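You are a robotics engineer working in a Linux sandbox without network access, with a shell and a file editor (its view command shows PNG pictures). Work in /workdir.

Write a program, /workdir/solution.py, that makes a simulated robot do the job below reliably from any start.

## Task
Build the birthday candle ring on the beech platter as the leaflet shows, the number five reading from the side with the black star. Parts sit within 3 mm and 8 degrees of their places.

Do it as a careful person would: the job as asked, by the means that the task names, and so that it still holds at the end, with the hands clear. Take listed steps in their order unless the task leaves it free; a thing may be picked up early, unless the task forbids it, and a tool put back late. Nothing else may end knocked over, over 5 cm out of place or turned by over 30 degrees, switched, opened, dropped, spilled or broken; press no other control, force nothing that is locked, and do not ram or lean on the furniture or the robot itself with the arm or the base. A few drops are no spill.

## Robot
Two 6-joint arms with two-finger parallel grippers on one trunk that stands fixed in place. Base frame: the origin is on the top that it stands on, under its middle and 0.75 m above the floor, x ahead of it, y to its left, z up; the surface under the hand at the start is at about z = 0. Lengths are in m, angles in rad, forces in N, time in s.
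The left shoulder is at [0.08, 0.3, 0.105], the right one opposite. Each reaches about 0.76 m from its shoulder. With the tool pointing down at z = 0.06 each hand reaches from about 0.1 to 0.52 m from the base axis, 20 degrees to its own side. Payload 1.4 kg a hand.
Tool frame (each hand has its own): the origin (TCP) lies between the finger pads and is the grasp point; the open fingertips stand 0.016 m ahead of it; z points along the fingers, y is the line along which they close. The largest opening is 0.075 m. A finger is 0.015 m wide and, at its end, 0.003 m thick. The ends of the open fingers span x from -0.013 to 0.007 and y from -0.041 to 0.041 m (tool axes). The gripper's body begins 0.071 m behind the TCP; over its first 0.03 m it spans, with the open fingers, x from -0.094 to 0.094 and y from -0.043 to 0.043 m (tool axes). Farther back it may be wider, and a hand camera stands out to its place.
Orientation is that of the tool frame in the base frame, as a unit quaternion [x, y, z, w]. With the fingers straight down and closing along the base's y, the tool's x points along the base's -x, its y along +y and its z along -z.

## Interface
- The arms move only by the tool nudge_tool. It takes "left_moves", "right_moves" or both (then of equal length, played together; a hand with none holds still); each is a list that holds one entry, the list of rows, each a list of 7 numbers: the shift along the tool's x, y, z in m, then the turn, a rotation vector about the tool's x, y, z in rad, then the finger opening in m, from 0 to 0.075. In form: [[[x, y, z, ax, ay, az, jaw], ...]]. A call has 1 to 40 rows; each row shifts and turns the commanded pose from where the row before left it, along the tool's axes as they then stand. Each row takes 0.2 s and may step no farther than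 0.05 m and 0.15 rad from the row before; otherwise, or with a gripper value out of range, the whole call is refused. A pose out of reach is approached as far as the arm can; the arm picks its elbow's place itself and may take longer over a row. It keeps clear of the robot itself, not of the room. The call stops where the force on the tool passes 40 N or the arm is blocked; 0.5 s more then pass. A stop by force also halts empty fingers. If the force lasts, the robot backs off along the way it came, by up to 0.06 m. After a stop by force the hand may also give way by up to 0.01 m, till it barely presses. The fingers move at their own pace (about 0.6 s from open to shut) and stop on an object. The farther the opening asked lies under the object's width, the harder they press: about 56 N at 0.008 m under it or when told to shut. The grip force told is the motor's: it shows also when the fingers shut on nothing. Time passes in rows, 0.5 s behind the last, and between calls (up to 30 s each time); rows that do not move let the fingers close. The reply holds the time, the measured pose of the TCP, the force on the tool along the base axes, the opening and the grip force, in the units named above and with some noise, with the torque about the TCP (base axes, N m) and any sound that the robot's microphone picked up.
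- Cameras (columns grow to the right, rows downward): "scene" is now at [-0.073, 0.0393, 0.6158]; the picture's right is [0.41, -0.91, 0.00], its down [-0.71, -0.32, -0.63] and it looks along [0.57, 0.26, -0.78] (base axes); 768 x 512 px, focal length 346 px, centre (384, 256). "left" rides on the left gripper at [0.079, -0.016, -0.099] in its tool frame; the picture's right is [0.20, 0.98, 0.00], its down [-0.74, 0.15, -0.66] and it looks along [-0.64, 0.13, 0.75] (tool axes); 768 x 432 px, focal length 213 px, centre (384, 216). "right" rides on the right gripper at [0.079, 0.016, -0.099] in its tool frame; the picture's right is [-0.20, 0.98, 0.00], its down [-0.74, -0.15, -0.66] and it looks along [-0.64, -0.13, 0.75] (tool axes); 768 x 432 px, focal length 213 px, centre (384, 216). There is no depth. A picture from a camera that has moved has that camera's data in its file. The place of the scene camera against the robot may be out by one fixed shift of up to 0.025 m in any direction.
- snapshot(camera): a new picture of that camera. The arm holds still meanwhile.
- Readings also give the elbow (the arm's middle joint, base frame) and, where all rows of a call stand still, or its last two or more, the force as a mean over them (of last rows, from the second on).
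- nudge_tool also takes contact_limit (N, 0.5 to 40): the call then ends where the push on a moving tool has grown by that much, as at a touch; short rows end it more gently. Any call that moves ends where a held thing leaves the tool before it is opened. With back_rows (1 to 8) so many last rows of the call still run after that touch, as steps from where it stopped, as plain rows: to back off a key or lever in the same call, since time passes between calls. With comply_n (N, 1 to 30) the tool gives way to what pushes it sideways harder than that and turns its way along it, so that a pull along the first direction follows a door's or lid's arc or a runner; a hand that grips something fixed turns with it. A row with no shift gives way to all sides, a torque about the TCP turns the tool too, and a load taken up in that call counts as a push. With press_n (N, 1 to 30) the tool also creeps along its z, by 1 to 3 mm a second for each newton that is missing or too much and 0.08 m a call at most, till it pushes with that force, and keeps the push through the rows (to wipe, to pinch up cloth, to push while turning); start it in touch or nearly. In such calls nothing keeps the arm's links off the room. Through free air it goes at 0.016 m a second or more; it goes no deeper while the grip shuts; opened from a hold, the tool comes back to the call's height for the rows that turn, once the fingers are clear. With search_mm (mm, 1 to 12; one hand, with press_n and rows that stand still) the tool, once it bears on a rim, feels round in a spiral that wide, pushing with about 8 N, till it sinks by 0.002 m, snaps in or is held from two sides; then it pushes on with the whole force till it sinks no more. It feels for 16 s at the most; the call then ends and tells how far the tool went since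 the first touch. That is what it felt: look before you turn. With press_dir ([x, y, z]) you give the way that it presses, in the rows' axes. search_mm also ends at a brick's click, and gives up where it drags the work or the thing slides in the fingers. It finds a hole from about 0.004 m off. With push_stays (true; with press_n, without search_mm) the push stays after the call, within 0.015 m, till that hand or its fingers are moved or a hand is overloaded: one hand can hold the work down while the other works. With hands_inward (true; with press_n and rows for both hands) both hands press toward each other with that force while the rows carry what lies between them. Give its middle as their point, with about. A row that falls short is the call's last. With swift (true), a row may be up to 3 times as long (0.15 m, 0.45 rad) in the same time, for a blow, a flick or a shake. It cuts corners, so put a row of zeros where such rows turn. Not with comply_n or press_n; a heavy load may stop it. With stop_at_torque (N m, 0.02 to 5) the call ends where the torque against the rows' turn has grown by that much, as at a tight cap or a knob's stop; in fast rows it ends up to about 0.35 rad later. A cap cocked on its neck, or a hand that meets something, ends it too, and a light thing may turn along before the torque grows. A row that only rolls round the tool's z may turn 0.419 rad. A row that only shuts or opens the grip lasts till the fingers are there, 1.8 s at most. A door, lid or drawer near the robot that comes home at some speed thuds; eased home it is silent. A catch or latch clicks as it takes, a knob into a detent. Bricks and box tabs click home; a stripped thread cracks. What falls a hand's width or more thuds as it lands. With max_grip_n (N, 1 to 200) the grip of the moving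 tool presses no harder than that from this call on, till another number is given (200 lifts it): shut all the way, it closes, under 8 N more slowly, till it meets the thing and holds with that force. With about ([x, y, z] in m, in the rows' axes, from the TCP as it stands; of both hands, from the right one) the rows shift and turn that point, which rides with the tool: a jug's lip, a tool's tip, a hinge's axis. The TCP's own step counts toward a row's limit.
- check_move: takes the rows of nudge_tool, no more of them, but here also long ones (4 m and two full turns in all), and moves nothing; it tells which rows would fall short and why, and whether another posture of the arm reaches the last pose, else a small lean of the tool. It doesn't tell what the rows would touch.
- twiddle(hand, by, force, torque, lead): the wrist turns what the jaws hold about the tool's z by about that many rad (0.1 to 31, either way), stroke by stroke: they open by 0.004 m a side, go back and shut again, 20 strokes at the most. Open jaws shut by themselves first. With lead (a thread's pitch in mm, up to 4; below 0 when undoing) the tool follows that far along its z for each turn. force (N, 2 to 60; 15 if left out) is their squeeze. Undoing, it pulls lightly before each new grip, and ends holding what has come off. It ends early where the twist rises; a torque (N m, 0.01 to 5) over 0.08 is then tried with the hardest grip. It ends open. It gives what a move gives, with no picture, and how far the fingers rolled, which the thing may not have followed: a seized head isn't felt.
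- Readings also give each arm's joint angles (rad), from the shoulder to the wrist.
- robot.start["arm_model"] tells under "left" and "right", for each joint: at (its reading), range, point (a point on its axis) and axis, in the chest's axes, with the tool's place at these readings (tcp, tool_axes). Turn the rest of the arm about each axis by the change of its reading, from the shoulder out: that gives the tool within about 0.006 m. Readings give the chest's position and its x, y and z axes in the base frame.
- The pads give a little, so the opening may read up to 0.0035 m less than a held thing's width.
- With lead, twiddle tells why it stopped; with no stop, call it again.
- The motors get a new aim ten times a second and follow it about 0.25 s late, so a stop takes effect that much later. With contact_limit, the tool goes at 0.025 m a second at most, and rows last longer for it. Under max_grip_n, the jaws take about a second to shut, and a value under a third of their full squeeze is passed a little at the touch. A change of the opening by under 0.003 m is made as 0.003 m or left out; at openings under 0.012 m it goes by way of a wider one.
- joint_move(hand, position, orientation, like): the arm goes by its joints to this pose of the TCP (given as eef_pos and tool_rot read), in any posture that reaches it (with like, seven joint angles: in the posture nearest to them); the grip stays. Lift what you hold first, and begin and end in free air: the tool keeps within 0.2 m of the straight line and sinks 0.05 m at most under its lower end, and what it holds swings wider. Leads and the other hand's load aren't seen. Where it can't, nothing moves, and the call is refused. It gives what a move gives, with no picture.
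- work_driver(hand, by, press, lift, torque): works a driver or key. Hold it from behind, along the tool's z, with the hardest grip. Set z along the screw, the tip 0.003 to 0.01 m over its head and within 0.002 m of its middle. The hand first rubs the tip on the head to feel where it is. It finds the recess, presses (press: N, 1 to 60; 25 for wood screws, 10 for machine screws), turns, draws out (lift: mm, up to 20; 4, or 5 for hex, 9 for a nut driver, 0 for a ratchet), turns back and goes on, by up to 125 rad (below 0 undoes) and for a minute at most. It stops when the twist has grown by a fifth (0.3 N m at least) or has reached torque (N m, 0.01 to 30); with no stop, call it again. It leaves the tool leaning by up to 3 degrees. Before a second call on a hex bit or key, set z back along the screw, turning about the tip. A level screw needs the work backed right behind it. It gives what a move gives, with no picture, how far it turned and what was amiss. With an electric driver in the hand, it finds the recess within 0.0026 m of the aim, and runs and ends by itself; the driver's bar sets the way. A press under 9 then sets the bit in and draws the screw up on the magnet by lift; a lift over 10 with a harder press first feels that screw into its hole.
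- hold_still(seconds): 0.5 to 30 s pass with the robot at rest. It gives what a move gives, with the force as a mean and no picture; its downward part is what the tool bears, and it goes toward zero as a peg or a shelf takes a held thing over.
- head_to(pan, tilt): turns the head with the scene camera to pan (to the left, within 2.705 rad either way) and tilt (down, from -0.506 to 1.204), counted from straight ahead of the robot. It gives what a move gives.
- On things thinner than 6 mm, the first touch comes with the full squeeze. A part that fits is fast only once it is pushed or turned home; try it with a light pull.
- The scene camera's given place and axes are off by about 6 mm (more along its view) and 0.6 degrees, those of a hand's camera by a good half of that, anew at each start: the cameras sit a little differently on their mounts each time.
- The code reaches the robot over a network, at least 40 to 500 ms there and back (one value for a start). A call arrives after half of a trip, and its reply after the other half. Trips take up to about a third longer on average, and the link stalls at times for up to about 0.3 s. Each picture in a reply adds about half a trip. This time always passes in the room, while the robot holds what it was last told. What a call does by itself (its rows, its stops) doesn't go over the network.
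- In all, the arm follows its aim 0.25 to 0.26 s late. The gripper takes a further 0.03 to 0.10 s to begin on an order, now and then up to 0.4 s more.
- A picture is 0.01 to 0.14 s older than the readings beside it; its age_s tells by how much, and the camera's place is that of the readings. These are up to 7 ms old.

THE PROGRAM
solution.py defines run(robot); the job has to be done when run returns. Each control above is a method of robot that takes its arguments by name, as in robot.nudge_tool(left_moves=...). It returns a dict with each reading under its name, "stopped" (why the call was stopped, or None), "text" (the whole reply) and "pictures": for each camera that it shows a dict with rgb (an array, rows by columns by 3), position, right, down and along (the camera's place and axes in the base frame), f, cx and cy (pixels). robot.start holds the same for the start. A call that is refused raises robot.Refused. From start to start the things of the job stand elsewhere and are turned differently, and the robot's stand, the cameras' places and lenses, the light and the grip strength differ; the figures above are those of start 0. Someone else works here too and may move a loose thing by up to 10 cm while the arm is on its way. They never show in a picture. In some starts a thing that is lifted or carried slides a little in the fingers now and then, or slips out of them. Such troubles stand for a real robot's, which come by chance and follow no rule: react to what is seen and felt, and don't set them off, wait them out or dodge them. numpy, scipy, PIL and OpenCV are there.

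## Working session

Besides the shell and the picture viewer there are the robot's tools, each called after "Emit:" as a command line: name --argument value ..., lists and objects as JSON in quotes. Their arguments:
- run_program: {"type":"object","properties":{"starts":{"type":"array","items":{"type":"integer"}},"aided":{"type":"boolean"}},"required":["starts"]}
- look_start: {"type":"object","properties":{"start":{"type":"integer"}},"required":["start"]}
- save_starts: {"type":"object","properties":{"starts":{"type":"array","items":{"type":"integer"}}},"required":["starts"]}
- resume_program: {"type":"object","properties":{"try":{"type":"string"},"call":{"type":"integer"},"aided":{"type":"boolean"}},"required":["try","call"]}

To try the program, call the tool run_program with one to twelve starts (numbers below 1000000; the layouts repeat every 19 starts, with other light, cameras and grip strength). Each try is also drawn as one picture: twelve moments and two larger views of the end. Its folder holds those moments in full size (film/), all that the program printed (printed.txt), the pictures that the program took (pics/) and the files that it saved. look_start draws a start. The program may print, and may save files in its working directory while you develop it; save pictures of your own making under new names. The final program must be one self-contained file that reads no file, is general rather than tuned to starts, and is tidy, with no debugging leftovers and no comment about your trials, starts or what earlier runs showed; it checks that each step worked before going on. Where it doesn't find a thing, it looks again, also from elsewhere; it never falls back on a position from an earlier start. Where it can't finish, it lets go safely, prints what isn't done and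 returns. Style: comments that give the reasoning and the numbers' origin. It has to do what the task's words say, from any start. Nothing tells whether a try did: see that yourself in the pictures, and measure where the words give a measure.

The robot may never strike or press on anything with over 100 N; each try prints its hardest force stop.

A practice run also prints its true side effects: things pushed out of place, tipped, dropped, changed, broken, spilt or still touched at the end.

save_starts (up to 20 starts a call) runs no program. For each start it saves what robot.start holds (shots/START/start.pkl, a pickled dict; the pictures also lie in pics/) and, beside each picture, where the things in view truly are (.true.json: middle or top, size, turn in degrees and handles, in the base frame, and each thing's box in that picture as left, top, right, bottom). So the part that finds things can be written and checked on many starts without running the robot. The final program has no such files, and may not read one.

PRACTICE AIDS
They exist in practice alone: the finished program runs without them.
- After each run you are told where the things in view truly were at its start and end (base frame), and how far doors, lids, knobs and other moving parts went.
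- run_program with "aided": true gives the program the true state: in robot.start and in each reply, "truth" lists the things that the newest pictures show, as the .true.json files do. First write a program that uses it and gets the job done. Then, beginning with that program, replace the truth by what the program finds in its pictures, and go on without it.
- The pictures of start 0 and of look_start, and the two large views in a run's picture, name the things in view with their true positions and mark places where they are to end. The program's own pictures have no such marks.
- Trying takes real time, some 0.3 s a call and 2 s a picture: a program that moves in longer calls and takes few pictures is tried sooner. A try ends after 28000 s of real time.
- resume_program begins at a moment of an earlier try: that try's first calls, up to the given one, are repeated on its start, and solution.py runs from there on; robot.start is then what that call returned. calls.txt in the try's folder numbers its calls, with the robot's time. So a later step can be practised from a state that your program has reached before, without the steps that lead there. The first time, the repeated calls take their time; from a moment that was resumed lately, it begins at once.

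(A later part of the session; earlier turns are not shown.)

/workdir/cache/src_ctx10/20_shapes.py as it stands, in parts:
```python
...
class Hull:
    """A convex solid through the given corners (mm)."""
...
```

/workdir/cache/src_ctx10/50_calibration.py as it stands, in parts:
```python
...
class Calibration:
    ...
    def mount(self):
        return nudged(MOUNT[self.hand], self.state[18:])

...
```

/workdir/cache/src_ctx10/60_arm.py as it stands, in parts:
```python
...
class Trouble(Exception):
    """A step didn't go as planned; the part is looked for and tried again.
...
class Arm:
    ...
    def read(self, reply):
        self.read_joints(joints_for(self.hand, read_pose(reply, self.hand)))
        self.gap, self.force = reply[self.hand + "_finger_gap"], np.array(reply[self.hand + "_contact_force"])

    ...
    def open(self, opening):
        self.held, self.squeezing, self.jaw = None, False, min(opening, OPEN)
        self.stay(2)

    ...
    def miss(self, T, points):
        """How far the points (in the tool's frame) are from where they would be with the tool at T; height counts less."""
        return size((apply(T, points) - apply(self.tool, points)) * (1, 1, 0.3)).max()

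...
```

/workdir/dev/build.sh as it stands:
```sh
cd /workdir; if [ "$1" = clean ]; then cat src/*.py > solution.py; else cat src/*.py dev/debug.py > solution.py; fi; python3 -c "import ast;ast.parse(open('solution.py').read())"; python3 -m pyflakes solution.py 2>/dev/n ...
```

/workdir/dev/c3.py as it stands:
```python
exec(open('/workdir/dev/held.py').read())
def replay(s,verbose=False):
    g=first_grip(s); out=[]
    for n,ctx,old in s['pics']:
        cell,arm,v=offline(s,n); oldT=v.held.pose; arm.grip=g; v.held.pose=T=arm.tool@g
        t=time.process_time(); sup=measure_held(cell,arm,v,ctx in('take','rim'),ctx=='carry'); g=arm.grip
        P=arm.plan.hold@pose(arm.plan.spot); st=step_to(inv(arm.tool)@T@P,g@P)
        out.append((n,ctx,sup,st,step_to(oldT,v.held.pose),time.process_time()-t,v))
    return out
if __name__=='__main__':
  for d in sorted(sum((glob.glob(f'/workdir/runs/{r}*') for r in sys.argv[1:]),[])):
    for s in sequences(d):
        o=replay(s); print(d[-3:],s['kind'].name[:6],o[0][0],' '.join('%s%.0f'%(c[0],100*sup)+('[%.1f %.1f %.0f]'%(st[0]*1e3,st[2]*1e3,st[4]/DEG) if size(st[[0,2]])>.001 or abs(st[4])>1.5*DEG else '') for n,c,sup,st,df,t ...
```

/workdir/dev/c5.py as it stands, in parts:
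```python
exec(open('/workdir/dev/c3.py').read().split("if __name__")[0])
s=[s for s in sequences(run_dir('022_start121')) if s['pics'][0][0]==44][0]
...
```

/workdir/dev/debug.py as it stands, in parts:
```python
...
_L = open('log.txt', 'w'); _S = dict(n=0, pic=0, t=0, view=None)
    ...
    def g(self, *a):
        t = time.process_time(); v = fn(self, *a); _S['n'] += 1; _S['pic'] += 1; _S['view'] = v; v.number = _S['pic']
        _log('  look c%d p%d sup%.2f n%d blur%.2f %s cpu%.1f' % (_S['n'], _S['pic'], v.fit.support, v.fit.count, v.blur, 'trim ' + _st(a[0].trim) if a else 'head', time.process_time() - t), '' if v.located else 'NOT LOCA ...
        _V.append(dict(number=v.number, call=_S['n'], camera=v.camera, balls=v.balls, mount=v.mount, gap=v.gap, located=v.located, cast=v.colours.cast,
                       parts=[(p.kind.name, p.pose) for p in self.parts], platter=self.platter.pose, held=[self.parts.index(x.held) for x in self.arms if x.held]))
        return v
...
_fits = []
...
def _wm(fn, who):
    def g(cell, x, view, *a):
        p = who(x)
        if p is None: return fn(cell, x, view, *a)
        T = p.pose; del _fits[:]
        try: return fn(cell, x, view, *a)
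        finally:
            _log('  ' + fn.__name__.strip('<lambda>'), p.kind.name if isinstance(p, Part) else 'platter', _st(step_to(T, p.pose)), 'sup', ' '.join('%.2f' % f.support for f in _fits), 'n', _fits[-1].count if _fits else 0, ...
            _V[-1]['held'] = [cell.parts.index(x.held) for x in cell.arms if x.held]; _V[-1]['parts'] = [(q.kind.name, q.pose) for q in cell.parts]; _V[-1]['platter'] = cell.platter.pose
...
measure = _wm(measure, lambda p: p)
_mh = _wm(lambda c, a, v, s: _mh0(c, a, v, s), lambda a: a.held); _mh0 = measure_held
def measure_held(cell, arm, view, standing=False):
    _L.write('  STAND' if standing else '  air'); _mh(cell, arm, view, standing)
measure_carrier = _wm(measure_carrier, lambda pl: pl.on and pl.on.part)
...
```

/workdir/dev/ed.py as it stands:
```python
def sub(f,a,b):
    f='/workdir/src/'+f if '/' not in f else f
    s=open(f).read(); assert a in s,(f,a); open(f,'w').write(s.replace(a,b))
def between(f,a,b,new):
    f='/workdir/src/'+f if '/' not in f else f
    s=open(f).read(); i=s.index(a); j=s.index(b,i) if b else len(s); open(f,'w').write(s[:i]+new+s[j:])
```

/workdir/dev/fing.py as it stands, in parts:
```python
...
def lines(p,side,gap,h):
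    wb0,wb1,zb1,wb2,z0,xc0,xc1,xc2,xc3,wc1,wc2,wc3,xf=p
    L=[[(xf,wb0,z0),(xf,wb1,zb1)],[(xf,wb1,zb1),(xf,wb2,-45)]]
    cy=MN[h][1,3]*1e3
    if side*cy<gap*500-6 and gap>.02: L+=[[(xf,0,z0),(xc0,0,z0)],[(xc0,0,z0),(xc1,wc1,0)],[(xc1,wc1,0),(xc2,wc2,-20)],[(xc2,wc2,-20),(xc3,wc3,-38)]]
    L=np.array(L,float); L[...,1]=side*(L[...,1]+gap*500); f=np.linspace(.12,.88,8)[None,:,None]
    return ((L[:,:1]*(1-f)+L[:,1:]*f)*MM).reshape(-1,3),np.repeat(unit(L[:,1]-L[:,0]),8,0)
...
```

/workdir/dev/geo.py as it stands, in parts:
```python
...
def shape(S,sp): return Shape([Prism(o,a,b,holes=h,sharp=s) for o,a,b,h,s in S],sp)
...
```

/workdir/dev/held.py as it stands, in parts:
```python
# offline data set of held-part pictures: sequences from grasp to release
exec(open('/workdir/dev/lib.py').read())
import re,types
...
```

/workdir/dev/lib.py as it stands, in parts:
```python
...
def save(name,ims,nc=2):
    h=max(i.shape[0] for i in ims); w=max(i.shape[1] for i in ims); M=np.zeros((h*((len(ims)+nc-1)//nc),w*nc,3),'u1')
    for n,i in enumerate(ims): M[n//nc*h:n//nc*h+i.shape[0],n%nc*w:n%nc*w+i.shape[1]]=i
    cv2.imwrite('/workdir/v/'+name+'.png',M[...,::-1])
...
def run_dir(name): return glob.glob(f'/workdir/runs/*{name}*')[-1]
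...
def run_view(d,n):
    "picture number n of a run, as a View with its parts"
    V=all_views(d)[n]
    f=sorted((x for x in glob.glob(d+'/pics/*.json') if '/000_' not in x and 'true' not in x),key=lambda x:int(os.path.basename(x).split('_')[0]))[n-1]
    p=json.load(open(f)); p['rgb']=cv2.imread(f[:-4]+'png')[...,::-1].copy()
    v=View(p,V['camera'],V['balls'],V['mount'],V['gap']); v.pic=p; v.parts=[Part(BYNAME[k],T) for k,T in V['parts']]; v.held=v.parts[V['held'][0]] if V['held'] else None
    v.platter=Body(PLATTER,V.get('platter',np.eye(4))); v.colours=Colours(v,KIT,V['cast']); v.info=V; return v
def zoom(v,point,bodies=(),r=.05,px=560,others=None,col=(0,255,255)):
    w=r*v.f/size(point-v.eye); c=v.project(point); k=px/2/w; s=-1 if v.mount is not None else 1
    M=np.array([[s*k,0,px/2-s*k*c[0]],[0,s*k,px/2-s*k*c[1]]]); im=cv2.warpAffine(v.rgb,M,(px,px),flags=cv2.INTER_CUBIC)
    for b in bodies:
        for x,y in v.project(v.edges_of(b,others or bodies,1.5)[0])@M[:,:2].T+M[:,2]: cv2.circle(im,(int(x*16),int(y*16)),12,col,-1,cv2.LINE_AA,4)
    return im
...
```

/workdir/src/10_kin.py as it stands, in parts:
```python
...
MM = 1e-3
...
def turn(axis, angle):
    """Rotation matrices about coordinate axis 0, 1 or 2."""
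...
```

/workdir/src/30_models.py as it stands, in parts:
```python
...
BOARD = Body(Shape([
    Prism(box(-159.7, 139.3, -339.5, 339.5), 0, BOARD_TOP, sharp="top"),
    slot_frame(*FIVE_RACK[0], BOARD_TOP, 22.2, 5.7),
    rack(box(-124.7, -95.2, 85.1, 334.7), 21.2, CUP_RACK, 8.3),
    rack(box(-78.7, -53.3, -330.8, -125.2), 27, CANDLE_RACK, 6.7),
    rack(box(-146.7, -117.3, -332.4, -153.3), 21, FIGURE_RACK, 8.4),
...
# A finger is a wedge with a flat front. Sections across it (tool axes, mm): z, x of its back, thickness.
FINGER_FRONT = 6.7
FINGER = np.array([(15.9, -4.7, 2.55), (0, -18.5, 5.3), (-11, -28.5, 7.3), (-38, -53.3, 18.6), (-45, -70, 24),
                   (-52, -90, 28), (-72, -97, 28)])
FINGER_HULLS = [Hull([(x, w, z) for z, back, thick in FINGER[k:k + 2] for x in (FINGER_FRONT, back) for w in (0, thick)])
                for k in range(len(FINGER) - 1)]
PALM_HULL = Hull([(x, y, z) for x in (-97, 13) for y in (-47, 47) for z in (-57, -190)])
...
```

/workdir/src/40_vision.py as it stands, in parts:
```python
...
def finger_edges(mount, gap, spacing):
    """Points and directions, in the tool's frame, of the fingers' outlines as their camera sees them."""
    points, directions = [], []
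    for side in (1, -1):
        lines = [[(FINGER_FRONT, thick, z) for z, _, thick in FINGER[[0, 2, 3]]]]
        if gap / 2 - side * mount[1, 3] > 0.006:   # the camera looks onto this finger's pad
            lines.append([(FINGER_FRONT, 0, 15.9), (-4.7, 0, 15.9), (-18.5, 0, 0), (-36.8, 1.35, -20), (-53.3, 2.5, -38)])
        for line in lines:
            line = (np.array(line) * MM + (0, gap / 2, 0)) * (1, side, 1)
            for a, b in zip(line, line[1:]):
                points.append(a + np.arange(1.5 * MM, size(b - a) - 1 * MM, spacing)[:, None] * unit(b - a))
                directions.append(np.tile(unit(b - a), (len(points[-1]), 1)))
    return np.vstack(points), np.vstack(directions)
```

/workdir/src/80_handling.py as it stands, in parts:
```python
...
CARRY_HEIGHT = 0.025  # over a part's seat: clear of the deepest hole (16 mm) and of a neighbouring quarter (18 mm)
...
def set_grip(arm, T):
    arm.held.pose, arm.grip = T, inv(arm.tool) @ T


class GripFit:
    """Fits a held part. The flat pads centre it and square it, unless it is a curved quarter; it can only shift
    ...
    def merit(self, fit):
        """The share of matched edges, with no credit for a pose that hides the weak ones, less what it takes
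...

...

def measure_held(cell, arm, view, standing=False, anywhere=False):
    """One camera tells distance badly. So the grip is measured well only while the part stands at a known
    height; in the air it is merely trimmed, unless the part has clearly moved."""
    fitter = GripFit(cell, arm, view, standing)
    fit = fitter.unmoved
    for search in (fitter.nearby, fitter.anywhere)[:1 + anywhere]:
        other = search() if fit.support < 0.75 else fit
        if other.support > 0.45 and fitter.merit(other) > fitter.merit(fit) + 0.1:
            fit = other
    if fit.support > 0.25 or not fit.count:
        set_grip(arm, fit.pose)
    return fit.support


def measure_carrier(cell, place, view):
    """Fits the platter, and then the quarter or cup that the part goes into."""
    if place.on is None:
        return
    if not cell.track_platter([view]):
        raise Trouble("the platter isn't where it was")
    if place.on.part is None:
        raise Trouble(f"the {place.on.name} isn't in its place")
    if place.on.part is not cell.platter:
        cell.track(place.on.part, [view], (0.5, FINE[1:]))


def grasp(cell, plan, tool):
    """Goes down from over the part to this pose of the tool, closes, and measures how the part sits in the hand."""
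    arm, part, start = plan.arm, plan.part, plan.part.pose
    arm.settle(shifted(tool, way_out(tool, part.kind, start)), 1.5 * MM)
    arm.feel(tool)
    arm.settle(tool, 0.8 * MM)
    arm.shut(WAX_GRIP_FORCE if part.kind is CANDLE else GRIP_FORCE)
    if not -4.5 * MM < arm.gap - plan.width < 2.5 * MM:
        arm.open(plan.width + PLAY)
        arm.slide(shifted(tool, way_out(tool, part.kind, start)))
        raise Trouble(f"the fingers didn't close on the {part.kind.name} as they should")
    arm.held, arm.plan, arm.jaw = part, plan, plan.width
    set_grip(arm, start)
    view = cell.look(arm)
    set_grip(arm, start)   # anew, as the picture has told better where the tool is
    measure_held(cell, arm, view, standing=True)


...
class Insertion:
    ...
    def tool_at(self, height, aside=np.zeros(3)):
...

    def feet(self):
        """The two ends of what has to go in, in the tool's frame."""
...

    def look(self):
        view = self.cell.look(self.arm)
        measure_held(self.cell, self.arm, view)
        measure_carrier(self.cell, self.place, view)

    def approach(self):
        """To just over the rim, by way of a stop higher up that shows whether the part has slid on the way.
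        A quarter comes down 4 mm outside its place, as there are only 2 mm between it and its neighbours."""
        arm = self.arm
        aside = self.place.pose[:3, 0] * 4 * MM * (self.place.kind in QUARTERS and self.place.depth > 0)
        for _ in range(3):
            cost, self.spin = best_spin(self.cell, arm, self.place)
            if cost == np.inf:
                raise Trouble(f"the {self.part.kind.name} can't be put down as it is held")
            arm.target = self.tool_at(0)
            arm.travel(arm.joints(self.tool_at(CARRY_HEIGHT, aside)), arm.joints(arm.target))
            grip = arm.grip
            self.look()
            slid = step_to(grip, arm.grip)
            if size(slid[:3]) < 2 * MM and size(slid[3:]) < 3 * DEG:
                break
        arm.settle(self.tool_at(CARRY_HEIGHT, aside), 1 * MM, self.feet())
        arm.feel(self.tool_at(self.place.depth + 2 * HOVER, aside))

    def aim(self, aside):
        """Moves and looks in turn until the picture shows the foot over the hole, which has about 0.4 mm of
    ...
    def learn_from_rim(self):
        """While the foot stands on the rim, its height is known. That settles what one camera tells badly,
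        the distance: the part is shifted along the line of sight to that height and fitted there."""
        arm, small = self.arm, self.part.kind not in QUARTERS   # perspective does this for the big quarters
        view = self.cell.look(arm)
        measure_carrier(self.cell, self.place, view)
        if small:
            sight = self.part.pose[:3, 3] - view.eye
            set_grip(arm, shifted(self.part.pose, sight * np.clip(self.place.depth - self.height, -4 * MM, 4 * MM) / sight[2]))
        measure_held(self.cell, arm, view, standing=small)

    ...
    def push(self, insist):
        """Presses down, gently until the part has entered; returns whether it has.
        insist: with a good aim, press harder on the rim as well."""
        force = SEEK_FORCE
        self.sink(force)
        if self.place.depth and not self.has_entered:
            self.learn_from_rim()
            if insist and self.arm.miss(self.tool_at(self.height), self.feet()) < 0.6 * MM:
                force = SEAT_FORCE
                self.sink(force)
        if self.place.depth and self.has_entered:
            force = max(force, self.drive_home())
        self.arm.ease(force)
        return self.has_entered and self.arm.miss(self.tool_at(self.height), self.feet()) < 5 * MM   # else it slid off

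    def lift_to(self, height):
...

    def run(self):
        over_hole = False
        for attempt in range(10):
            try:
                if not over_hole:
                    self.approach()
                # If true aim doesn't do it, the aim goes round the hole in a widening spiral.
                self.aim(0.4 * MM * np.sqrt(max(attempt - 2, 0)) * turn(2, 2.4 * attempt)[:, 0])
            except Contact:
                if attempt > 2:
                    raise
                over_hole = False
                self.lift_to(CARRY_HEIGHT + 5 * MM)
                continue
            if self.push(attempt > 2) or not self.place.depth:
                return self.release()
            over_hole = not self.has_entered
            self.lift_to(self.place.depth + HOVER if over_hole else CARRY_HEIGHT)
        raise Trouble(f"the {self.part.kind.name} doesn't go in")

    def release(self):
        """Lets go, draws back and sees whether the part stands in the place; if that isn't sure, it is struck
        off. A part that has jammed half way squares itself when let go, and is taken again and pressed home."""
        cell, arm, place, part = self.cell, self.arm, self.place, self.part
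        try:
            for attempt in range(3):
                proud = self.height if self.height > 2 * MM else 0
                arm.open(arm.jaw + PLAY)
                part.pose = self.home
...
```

View /workdir/v/z.png

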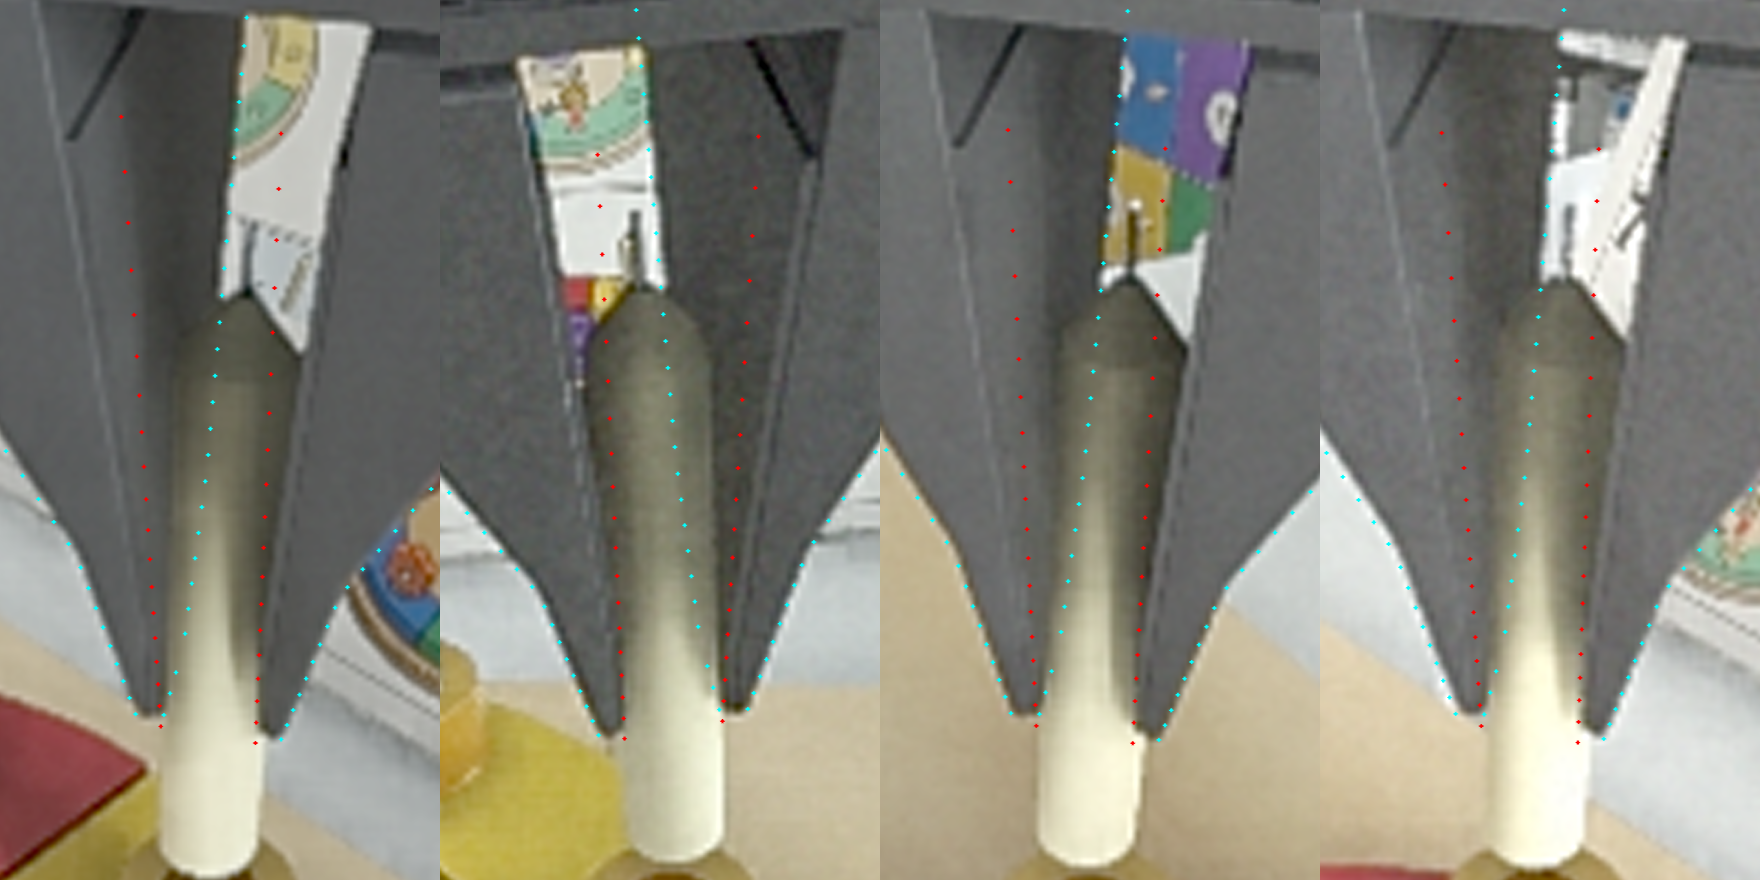

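```bash
cd /workdir; cat > /tmp/e.py <<'E'
exec(open('/workdir/dev/ed.py').read())
sub('30_models.py','''FINGER_FRONT = 6.7
''','''FINGER_FRONT, FLARE = 6.7, 0.066   # behind the TCP the inner faces draw apart, by this much for each mm
''')
sub('30_models.py','''FINGER_HULLS = [Hull([(x, w, z) for z, back, thick in FINGER[k:k + 2] for x in (FINGER_FRONT, back) for w in (0, thick)])
                for k in range(len(FINGER) - 1)]''','''FINGER_HULLS = [Hull([(x, w, z) for z, back, thick in FINGER[k:k + 2] for x in (FINGER_FRONT, back)
                      for w in (max(-FLARE * z, 0), thick)]) for k in range(len(FINGER) - 1)]''')
sub('40_vision.py','''        if gap / 2 - side * mount[1, 3] > 0.006:   # the camera looks onto this finger's pad
            lines.append([(FINGER_FRONT, 0, 15.9), (-4.7, 0, 15.9), (-18.5, 0, 0), (-36.8, 1.35, -20), (-53.3, 2.5, -38)])
''','''        if gap / 2 - side * mount[1, 3] > 0.006:   # the camera looks onto this finger's pad
            lines.append([(FINGER_FRONT, 0, 15.9)] + [(back, max(-FLARE * z, 0), z) for z, back, _ in FINGER[[0, 1, 3]]])
        else:
            lines.append([(FINGER_FRONT, max(-FLARE * z, 0), z) for z in (15.9, 0, -52)])
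''')
E
python3 /tmp/e.py; sed -i "s/for s in sequences(d):\$/for s in [s for s in sequences(d) if os.environ.get('K','') in s['kind'].name]:/" dev/c3.py
(K=candle python3 dev/c3.py 022_start121 022_start95 018 > /tmp/a.txt & K=candle python3 dev/c3.py 022_start114 022_start102 019 > /tmp/b.txt; wait); cat /tmp/a.txt /tmp/b.txt | cut -c1-130
```

```text
100 candle 100 t0 c63 h62 h68 h65 r38 p39 0.5s
100 candle 109 t0 c49 c61 h60 h52 h60 0.5s
100 candle 121 t0 c62[0.9 1.6 -1] c71 h59 h39 0.5s
100 candle 128 t0 c68 c70 h51 h55 h58 0.6s
100 candle 136 t0 c52 c68 h70 h67 h57 0.6s
t96 candle 100 t0 c63[0.9 -0.5 -2] h56 0.5s
t96 candle 105 t0 c59 c58 h61 h43 h35 r68 p48 p44 p61 0.5s
t96 candle 117 t0 c77 c86 h44 h65 h67 0.1s
t96 candle 129 t0 c80[1.1 0.2 -0] h50 h43 h63 0.2s
t96 candle 136 t0 c63 c51 h62 h44 h57 0.6s
121 candle 203 t0 c72 h33 h57 h61 0.4s
121 candle 210 t59 c79 h77 h76 h77 r72 p65 r67 p69 p64 p78 r65 p76 p83 p77 0.1s
121 candle 227 t0 c62 h23 0.5s
121 candle 232 t0 c82 c72 h29 h48 h40 0.5s
121 candle 240 t0 c57 h35 h36 h44 0.5s
t95 candle 138 t0 c40 c55 h36 h35 h49 r52 p33 p37 0.5s
t95 candle 149 t0 c63 h66 r62 p34 0.5s
t95 candle 156 t0 c66[-0.6 -1.1 -1] c61 h39 h56 r52 p37 p49 r31 p28 p53 p30 r30 p43 p62 p31 r33 0.6s
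t95 candle 175 t0 c73 h59 r37 p40 0.5s
t95 candle 182 t50 c48 c63[-1.8 -0.6 -2] h47 0.6s
101 candle 110 t0 c46 c47 h54 r61 p31 0.5s
101 candle 118 t0 c58 c76 h63 h68 h68 0.5s
101 candle 126 t0 c75 c50 h55 h53 r47 p34 0.5s
101 candle 135 t0 c65 c67 h72 h68 h68 0.5s
101 candle 143 t0 c65 h64 0.6s
t98 candle 119 t0 c59 h66 h60 h64 r33 p33 0.5s
t98 candle 128 t0 c52 h60 h51 h48 r33 p33 0.4s
t98 candle 137 t0 c76 c72 h54 h39 r65 p38 p51[1.1 -0.2 2] 0.5s
t98 candle 147 t0 c50 h66 h62 h56 r42 p58 0.4s
t98 candle 156 t0 c65 h61 h67 h62 0.7s
102 candle 145 t0 c67 h66 h65 h66 0.4s
102 candle 152 t51 c75 h59 h79 h80 r61 p57 0.5s
102 candle 161 t0 c57 h24 h17 0.4s
102 candle 167 t0 c68 c69 h31 0.6s
102 candle 173 t0 c77 c61 h50 0.5s
114 candle 128 t0 c62 h52 r43 p36 p58 p40 0.5s
114 candle 137 t0 c43 h65 h61 h57 r65 p67 p55 p63 p83 p67 p66 p76 p83 p73 p82 p75 p64 0.5s
114 candle 177 t0 c57 h64 h62 h62 r44 p40 p59 0.4s
114 candle 187 t0 c60 h71 h55 h57 r36 p35 p58 p53 0.6s
114 candle 198 t41 c77 h77 h77 0.1s
```

```bash
cd /workdir; cat > /tmp/e.py <<'E'
exec(open('/workdir/dev/ed.py').read())
between('80_handling.py','def measure_held(','def measure_carrier(','''def measure_held(cell, arm, view, standing=False, searching=False):
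    """One camera tells distance badly. So the grip is measured well only while the part stands at a known
    height; in the air it is merely trimmed, unless a search shows that the part has clearly moved."""
    fitter = GripFit(cell, arm, view, standing)
    fit = fitter.unmoved
    for search in (fitter.nearby, fitter.anywhere) * searching:
        other = search() if fit.count and fit.support < 0.75 else fit
        if other.support > 0.45 and fitter.merit(other) > fitter.merit(fit) + 0.1:
            fit = other
    if fit.support > 0.25 or not fit.count:
        set_grip(arm, fit.pose)
    return fit.support


''')
sub('80_handling.py','measure_held(cell, arm, view, standing=True)\n','measure_held(cell, arm, view, standing=True, searching=True)\n')
sub('80_handling.py','''    def look(self):
        view = self.cell.look(self.arm)
        measure_held(self.cell, self.arm, view)
''','''    def look(self, searching):
        view = self.cell.look(self.arm)
        measure_held(self.cell, self.arm, view, searching=searching)
''')
sub('80_handling.py','''            grip = arm.grip
            self.look()
''','''            grip = arm.grip
            self.look(searching=True)
''')
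sub('80_handling.py','''            self.look()
            if self.arm.miss''','''            self.look(searching=False)   # this close to the hole, the foot's outline can't be told from the rim
            if self.arm.miss''')
sub('80_handling.py','''        arm, small = self.arm, self.part.kind not in QUARTERS   # perspective does this for the big quarters
        view = self.cell.look(arm)
        measure_carrier(self.cell, self.place, view)
        if small:
''','''        arm, view = self.arm, self.cell.look(self.arm)
        measure_carrier(self.cell, self.place, view)
        if self.part.kind not in QUARTERS:
''')
sub('80_handling.py','standing=small)','standing=True)')
between('80_handling.py','    def run(self):','    def release(self):','''    def run(self):
        for attempt in range(10):
            try:
                self.approach()
                # If true aim doesn't do it, the aim goes round the hole in a widening spiral.
                self.aim(0.4 * MM * np.sqrt(max(attempt - 2, 0)) * turn(2, 2.4 * attempt)[:, 0])
            except Contact:
                if attempt > 2:
                    raise
                if self.place.depth or not attempt:   # a flat top that is met again just where it was has been reached
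                    self.lift_to(CARRY_HEIGHT + 5 * MM)
                    continue
            if self.push(attempt > 2) or not self.place.depth:
                return self.release()
            self.lift_to(CARRY_HEIGHT)
        raise Trouble(f"the {self.part.kind.name} doesn't go in")

''')
s=open('dev/debug.py').read()
s=s.replace('''_mh = _wm(lambda c, a, v, s: _mh0(c, a, v, s), lambda a: a.held); _mh0 = measure_held
def measure_held(cell, arm, view, standing=False):
    _L.write('  STAND' if standing else '  air'); _mh(cell, arm, view, standing)''','''def _m1(c, a, v, s, se):
    r = _mh0(c, a, v, s, se); f = _fits[0]; g = copy(f); g.support = r; _fits[:] = [f, g]
_mh = _wm(_m1, lambda a: a.held); _mh0 = measure_held; _m1.__name__ = ''
def measure_held(cell, arm, view, standing=False, searching=False):
    _L.write('  STAND' if standing else '  air'); _mh(cell, arm, view, standing, searching)''')
open('dev/debug.py','w').write(s)
sub('/workdir/dev/c3.py',"ctx=='carry');","ctx in('take','carry'));")
E
python3 /tmp/e.py; (python3 dev/c3.py 022_start121 022_start95 018 > /tmp/a.txt & python3 dev/c3.py 022_start114 022_start102 019 > /tmp/b.txt; wait); cat /tmp/a.txt /tmp/b.txt | grep -E '\[' | grep -v -E 'quar|  q | qu | q |green|yellow' | cut -c1-110
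```

```text
100 candle 121 t0 c62[0.9 1.6 -1] c71 h59 h39 0.5s
t96 cup 67 t70[2.4 -4.7 -1] c57 c55 h59 0.9s
t96 candle 100 t0 c63[0.9 -0.5 -2] h56 0.3s
t96 candle 129 t0 c80[1.1 0.2 -0] h50 h43 h63 0.1s
121 cup 75 t70 c88[4.1 9.6 -10] c85 h57 h63 h57 c84[0.2 -0.7 5] c76 h80 h74 h66 0.6s
121 cup 88 t67[-2.8 3.0 159] c63[-0.3 1.4 2] h61 h63 h63 p65 p67 p65 p68 p65 p65 p59 p66 p63 p60 p63 p66 p68 p
121 cup 136 t87 c70[0.3 0.4 -43] c74 h73 0.6s
121 cup 149 t69 c80[0.4 0.0 -2] c83 h83 0.6s
t95 five 52 t79 c76 h76 h46 p41 p44 p39 p82 r80 p54 p51 p81 r76 p67 p64 p67 r54 p21 c82[-3.0 8.5 1] h35 0.4s
t95 candle 156 t0 c66[-0.6 -1.1 -1] c61 h39 h56 r52 p37 p49 r31 p28 p53 p30 r30 p43 p62 p31 r33 0.3s
t95 candle 182 t50 c48 c63[-1.8 -0.6 -2] h47 0.4s
101 heart 102 t28 c55[0.9 -1.2 2] c49 h50 h51 h51 0.4s
102 cup 49 t67 c72[0.6 0.0 -2] h66 0.6s
t98 cup 68 t68 c64 h55 h59 h69 p36 p30 p19 p25 p23 c70[0.7 -2.8 29] c74 h71 0.6s
t98 cup 94 t62 c67[1.3 -1.4 1] c67 h67 0.7s
102 cup 60 t59 c67[0.5 -0.6 2] c52 h60 1.0s
102 cup 73 t79 c69[-1.5 2.4 -43] c70 h63 0.7s
102 cup 105 t68 c69[0.8 -1.2 -2] h58 h64 h69 0.6s
102 cup 112 t48 c53[1.9 -3.0 -7] c55 h51 0.6s
114 cup 71 t57 c64[2.9 -3.1 6] c58 h60 r65 p62 p66 p61 0.6s
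114 flower 107 t51 c52[-0.3 -0.3 4] c43 h44 h47 h47 0.5s
```

```bash
cd /workdir; grep -n -E "^TAKE|^PUT|!!|LOSE|SEARCH|found|PUSH|RIM|BARRED" runs/022_start95/log.txt | sed -n '/TAKE five/,/TAKE cup/p' | cut -c1-165 | sed 's/  */ /g' | head -60
```

```text
254:TAKE five [ 175.3 -183.3 25.1] -> top left cost 23.5 tooltilt 33 spot [ 1. 0. 13.5] grip [ 0. -0.6 73. ] cpu 58
267:PUT top [ 2.5 327.5 17.8] rim 17.8
269:LOSE five [ 186.8 -134.4 73.5] None
270:!! five: the five has slipped out
273:SEARCH ['five']
281: found five [ 144.5 -184. 15.8] tilt 73 yaw 180 sup 0.77 paint 0.92 None
283:TAKE five [ 144.5 -184. 15.8] -> five right cost 6.8 tooltilt 35 spot [ 0. 0. 11.5] grip [ 0. -0.6 73. ] cpu 64
309:PUT five [ 0.2 -0. 29.2] rim 41.1
334: PUSH off(tool x,y) -0.50 -0.03 h 12.6 rot [-0.1 0.1 -0.1]
338: PUSHED False off(tool x,y) -5.97 1.03 h 0.0 rot [-0.2 -1.9 -0.1]
373: PUSH off(tool x,y) 1.26 -0.85 h 12.8 rot [ 0.2 0.2 -0.1]
376: RIM off(tool x,y) -6.14 0.51 h 11.5 rot [ 0.2 -2.3 -0.5]
380: RIM learnt off(tool x,y) -3.85 -1.83 h 11.9 rot [ 0.5 -2.6 -0.2]
382: PUSHED False off(tool x,y) -3.44 -1.98 h 12.6 rot [ 0.4 -2.5 0.1]
411: PUSH off(tool x,y) 2.25 -0.80 h 13.1 rot [ 0.1 0.3 -0.1]
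414: RIM off(tool x,y) -6.05 0.41 h 10.7 rot [-0. -2.2 -0.4]
418: RIM learnt off(tool x,y) -5.53 -1.15 h 11.9 rot [ 0.3 -2.2 -0.5]
420: PUSHED False off(tool x,y) -5.82 -0.91 h 12.4 rot [ 0.2 -2.4 -0.3]
449: PUSH off(tool x,y) 1.30 -0.57 h 11.9 rot [ 0.1 -0. -0.1]
453: RIM off(tool x,y) -9.16 -0.53 h 9.1 rot [ 0.4 -3.2 -0.5]
457: RIM learnt off(tool x,y) 19.85 -1.07 h 15.8 rot [ 0.8 19.1 -0.5]
459: PUSHED False off(tool x,y) 19.59 -1.00 h 16.2 rot [ 0.6 19. -0.2]
470:!! five: out of reach
472:PUT top [ 180.5 -183. 5.4] rim 5.4
487: PUSH off(tool x,y) 0.74 1.43 h 3.4 rot [ 0.3 -0.3 -0.1]
490: PUSHED True off(tool x,y) -0.96 0.03 h -2.1 rot [ 0. -0.1 0. ]
497:TAKE five [ 143.5 -182.7 17. ] -> five right cost 5.9 tooltilt 20 spot [-2. 0. 8.5] grip [ 0. -0.6 73. ] cpu 80
508:PUT five [ 0.3 0. 29.2] rim 41.1
535: PUSH off(tool x,y) 0.98 -0.27 h 12.4 rot [ 0.1 0.1 -0.2]
538: PUSHED True off(tool x,y) -1.09 -0.28 h -0.2 rot [ 0.4 -0.6 -0.2]
545:TAKE cup [-192.5 327.9 13.2] -> cup at 22.5 degrees left cost 1.1 tooltilt 0 spot [ 0. 0. 11.5] grip [ 0. 0. 19.5] cpu 88
```

```bash
cd /workdir; sed -n '330,339p;372,382p;533,539p' runs/022_start95/log.txt | cut -c1-165 | sed 's/  */ /g'; cat > dev/c4b.py <<'E'
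exec(open('/workdir/dev/lib.py').read())
ims=[]
for a in sys.argv[1:]:
    r,n=a.split(':'); v=run_view(run_dir(r),int(n)); h=v.held; im=zoom(v,h.middle,[h],r=h.shape.radius*1.25+.008,px=440,others=[BOARD,v.platter,*v.parts])
    cv2.putText(im,'%s p%s'%(r[-6:],n),(5,20),0,.6,(255,0,0),2); ims.append(im)
save('z',ims,4)
E
python3 dev/c4b.py 022_start95:{53,55,56,59}
```

```text
 c257 t404 r rows1 tool[ -5.5 -0.3 124.6] foot[ 0.1 0.2 42.5] gap30.2 F[1.2 4. 1.2] 
 look c258 p55 sup0.78 n1643 blur1.39 trim [ 0.4 -0.3 -0.2] [-0.1 0. -0.1] cpu0.5 
 air five [ 0. -0. -0.] [-0. 0. 0.1] sup 0.88 0.90 n 45 at [ 0.6 0.1 41.8] tilt 0.1
 easure_carrier platter [ 0. -0. 0.] [ 0. 0. -0.] sup 0.73 0.73 n 1201 at [0.1 0. 0. ] tilt 0.0
 PUSH off(tool x,y) -0.50 -0.03 h 12.6 rot [-0.1 0.1 -0.1]
 c259 t407 r rows6 {'press_n': 7} tool[ -3.1 -1.8 111.5] foot[ 4. -1.8 29.6] gap30.2 F[-0.1 5.3 5.3] 
 c260 t409 r rows6 {'press_n': 7} tool[ -1.9 -2. 110.6] foot[ 6.9 -1.7 28.9] gap30.2 F[-0.6 4.4 7.5] 
 c261 t409 r rows1 tool[ -2.4 -1.4 111. ] foot[ 6.1 -1. 29.2] gap30.2 F[-2.6 -5.3 2.1] 
 PUSHED False off(tool x,y) -5.97 1.03 h 0.0 rot [-0.2 -1.9 -0.1]
 c262 t411 r rows7 tool[ -4.1 -0.8 129.5] foot[ 2.4 -0.2 47.5] gap30.2 F[-0.9 -6.4 -2.4] 
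 easure_carrier platter [-0. 0. 0.] [0. 0. 0.] sup 0.72 0.72 n 1226 at [0.1 0. 0. ] tilt 0.0
 PUSH off(tool x,y) 1.26 -0.85 h 12.8 rot [ 0.2 0.2 -0.1]
 c289 t436 r rows6 {'press_n': 7} tool[ -4.2 -1.8 122.8] foot[ 3.8 -1.4 41. ] gap30.2 F[-1.8 1.2 5.8] 
 c290 t437 r rows6 {'press_n': 7} tool[ -2.8 -1.5 122.4] foot[ 6.3 -0.6 40.7] gap30.2 F[-1.1 4.7 8.1] 
 RIM off(tool x,y) -6.14 0.51 h 11.5 rot [ 0.2 -2.3 -0.5]
 look c291 p60 sup0.78 n1581 blur1.42 trim [-1.6 1.1 1.4] [ 0. -0.3 0.2] cpu0.3 
 easure_carrier platter [ 0. -0. 0.] [ 0. 0. -0.] sup 0.72 0.72 n 1141 at [0.1 0. 0. ] tilt 0.0
 STAND five [ 0.2 -0.1 -0. ] [-0. 0. 0.1] sup 0.92 0.94 n 46 at [ 4. 1.7 41.1] tilt 2.6
 RIM learnt off(tool x,y) -3.85 -1.83 h 11.9 rot [ 0.5 -2.6 -0.2]
 c292 t439 r rows1 tool[ -6. 0.8 124.5] foot[ 3.6 1.9 41.8] gap30.2 F[-1.4 5.6 4.8] 
 PUSHED False off(tool x,y) -3.44 -1.98 h 12.6 rot [ 0.4 -2.5 0.1]
 air five [-0. 0. -0.] [0. 0. 0.] sup 0.68 0.69 n 198 at [-0.7 0.2 41.6] tilt 0.2
 easure_carrier platter [ 0. -0. 0.] [ 0. 0. -0.] sup 0.73 0.73 n 942 at [ 0.3 -0. 0. ] tilt 0.0
 PUSH off(tool x,y) 0.98 -0.27 h 12.4 rot [ 0.1 0.1 -0.2]
 c402 t561 r rows6 {'press_n': 7} tool[ -4.4 -0.9 107.9] foot[ 1.4 0.2 28.7] gap30.2 F[-1.1 2.2 4.8] 
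 c403 t562 r rows1 tool[ -4.4 -0.9 108.2] foot[ 1.4 0.3 29. ] gap30.2 F[-2.5 1.4 2.6] 
 PUSHED True off(tool x,y) -1.09 -0.28 h -0.2 rot [ 0.4 -0.6 -0.2]
RELEASE held-home [ 1.1 0.3 -0.2] [ 0.4 -0.6 -0.2]
```

View /workdir/v/z.png

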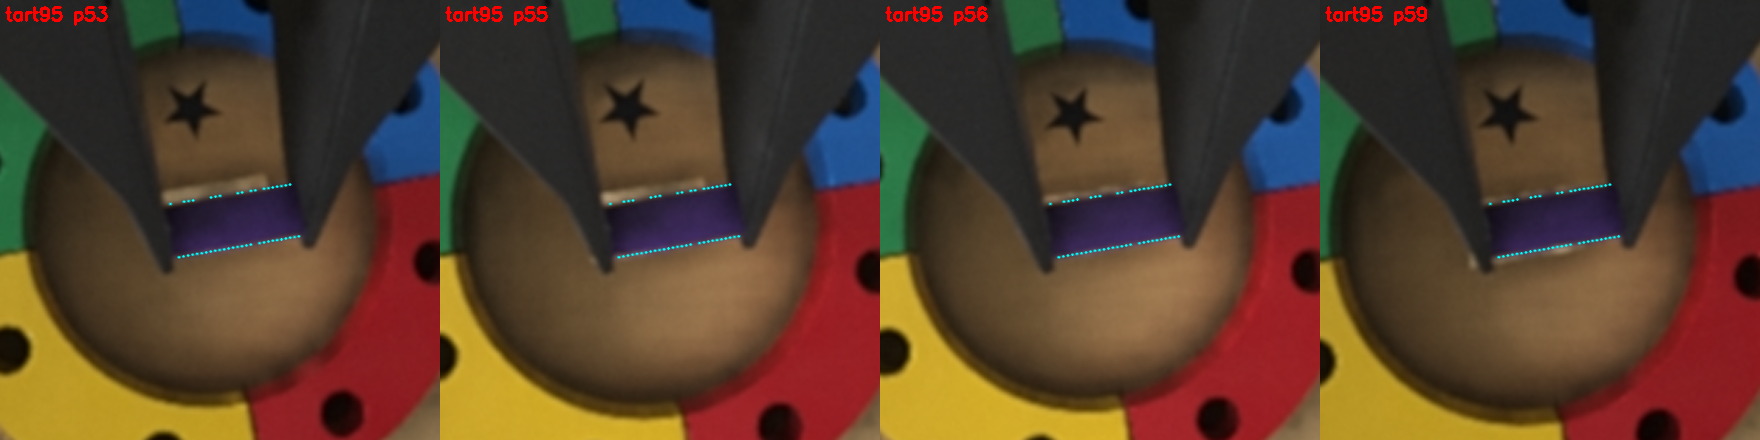

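```bash
cd /workdir; python3 - <<'E'
exec(open('/workdir/dev/ed.py').read())
sub('80_handling.py','''        return self.has_entered and self.arm.miss(self.tool_at(self.height), self.feet()) < 5 * MM   # else it slid off
''','''        # To come down beside the hole, a part has to be 16 mm or more aside; less is a pivot between the pads.
        return self.has_entered and self.arm.miss(self.tool_at(self.height), self.feet()) < 10 * MM
''')
E
grep -n -B14 -A6 "no place to look" runs/022_start121/log.txt | cut -c1-170 | sed 's/  */ /g'; grep -E "^TAKE|^PUT|!!|LOSE|found" runs/022_start102/log.txt | sed -n '/TAKE cup/,/TAKE flower/p' | cut -c1-125 | sed 's/  */ /g' | tail -42
```

```text
162-RELEASE held-home [-0.5 0.6 -1.1] [-0.5 -0.3 -0.1]
163- c120 t241 l rows2 tool[ 59.1 -57. 48.6] gap44.8 F[-3.3 1.6 -0.1] 
164- c121 t243 l rows4 tool[ 59.8 -58.2 72.5] gap44.8 F[-2. 2.6 -1.6] 
165- look c122 p30 sup0.71 n974 blur1.01 trim [-0.2 0.1 0.2] [ 0. -0. 0.] cpu0.4 
166- easure_carrier platter [-0. 0. 0.] [ 0. 0. -0.1] sup 0.69 0.69 n 758 at [-0.4 0. 0. ] tilt 0.0
167- seated yellow quarter True sup 0.83 n 335 [0.2 0.3 0. ] [ 0.1 -0.1 1.3]
168-TAKE blue quarter [ 129. -217.2 19.8] -> blue quarter right cost 3.1 tooltilt 15 spot [ 0. 0. 11.5] grip [ 7. 0. 10.] cpu 42
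169- c124 t254 l rows40 tool[-127. 484.6 241.3] gap44.8 F[1.3 2.7 3.5] 
170- c125 t257 l rows10 tool[-239.2 468.5 252. ] gap44.8 F[ 0.8 -0.2 0.5] 
171- c127 t265 r rows33 tool[ 44.9 -135.2 152. ] gap74.9 F[-1.5 -0.2 -0.5] 
172- look c128 p31 sup0.76 n1366 blur0.95 trim [0. 0. 0.] [0. 0. 0.] cpu0.4 
173- c130 t276 r rows40 tool[-144.5 -170. 262.3] gap74.9 F[-1.1 0. -4. ] 
174- c131 t279 r rows10 tool[-183.8 -137.1 159.5] gap74.9 F[-2.5 1.1 2.7] 
175- look c132 p32 sup0.84 n832 blur0.97 trim [0. 0. 0.] [0. 0. 0.] cpu0.3 
176:!! blue quarter: no place to look from
177-TAKE blue quarter [ 129. -217.2 19.8] -> blue quarter right cost 1.7 tooltilt 15 spot [ 0. 0. 11.5] grip [ 7. 0. 10.] cpu 53
178- c134 t292 r rows6 tool[-158.1 -178.8 154.3] gap74.9 F[-0.9 -1.5 -1.6] 
179- look c135 p33 sup0.83 n1220 blur1.00 trim [0. 0. 0.] [0. 0. 0.] cpu0.3 
180- c137 t304 r rows40 tool[ -88.3 -114.6 185. ] gap74.9 F[ 1.1 -0.5 -1.8] 
181- c138 t306 r rows7 tool[-95. -73.3 172.1] gap74.9 F[1. 2.3 2.2] 
182- look c139 p34 sup0.77 n1161 blur0.94 trim [-0.4 0.2 -0.2] [-0. -0.3 -0.2] cpu0.3 
TAKE cup [-183.9 117.1 13.1] -> cup at 22.5 degrees left cost 0.7 tooltilt 0 spot [ 0. 0. 11.5] grip [ 0. 0. 19.5] c
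PUT cup at 22.5 degrees [76.8 32. 37.1] rim 47.1
TAKE cup [-155.9 237.2 24.2] -> cup at -22.5 degrees left cost 2.1 tooltilt 22 spot [ 1. 0. 13.5] grip [ 0. 0. 19.5]
PUT cup at -22.5 degrees [ 76.5 -31. 37.3] rim 47.3
TAKE cup [172.5 -49.8 12. ] -> top left cost 10.4 tooltilt 22 spot [ 0. 0. 11.5] grip [ 0. 0. 19.5] cpu 71
PUT top [ 80. 166.9 23. ] rim 23.0
TAKE cup [ 80.1 181.2 22.9] -> cup at 67.5 degrees left cost 3.8 tooltilt 38 spot [ 1. 0. 13.5] grip [ 0. 0. 19.5] cpu
PUT cup at 67.5 degrees [32. 76.8 37.2] rim 47.2
TAKE cup [-188.9 179. 11.9] -> top right cost 12.0 tooltilt 15 spot [ 1. 0. 13.5] grip [ 0. 0. 15.] cpu 90
PUT top [-190. 3.1 12. ] rim 12.0
LOSE cup [-190. -10. 12.] None
LOSE cup [-190. -10. 12.] None
!! cup at -67.5 degrees: the cup isn't where it was
 found cup [-186.1 -34.1 13. ] tilt 180 yaw 179 sup 0.70 paint 0.90 None
TAKE cup [-186.1 -34.1 13. ] -> top left cost 27.5 tooltilt 7 spot [ 0. 0. 11.5] grip [ 0. 0. 15.] cpu 133
PUT top [ 90. 300. 37.2] rim 37.2
TAKE cup [ 88.3 299.4 24.1] -> top left cost 18.8 tooltilt 53 spot [ 1. 0. 13.5] grip [ 0. 0. 15.] cpu 172
PUT top [ 90. 286.9 23. ] rim 23.0
TAKE cup [ 85. 304.1 23. ] -> top left cost 9.5 tooltilt 0 spot [-2. 0. 8.5] grip [ 0. 0. 19.5] cpu 183
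PUT top [ 90. 313.1 23. ] rim 23.0
LOSE cup [ 77. 299.8 71.5] None
!! cup at -67.5 degrees: the cup has slipped out
 found cup [ 84.6 315.6 23. ] tilt 90 yaw 94 sup 0.72 paint 0.83 None
TAKE cup [ 84.6 315.6 23. ] -> top left cost 9.6 tooltilt 8 spot [ 0. 0. 11.5] grip [ 0. 0. 19.5] cpu 196
PUT top [ 80. 166.9 23. ] rim 23.0
TAKE cup [ 81.1 181.4 22.9] -> cup at -67.5 degrees left cost 4.0 tooltilt 38 spot [ 1. 0. 13.5] grip [ 0. 0. 19.5] cp
PUT cup at -67.5 degrees [ 31.7 -77.5 37.2] rim 47.2
TAKE cup [-179. 331.3 13.1] -> top left cost 7.6 tooltilt 31 spot [ 0. 0. 11.5] grip [ 0. 0. 20.] cpu 215
PUT top [ 80. 180. 11.] rim 11.0
!! cup at -157.5 degrees: the cup can't be put down as it is held
PUT top [ 90. 300. 11.] rim 11.0
LOSE cup [ 90. 300. 24.1] None
LOSE cup [ 90. 300. 24.1] None
 found cup [ 85.1 305.8 24.2] tilt 0 yaw -3 sup 0.74 paint 0.65 None
TAKE cup [ 85.1 305.8 24.2] -> cup at -157.5 degrees left cost 0.6 tooltilt 0 spot [ 0. 0. 11.5] grip [ 0. 0. 19.5] cp
PUT cup at -157.5 degrees [-76. -31.3 37.1] rim 47.1
TAKE flower [-132. -316.7 36.1] -> flower at 157.5 degrees right cost 5.6 tooltilt 8 spot [ 1. 0. 13.5] grip [ 0. 0. 4
```

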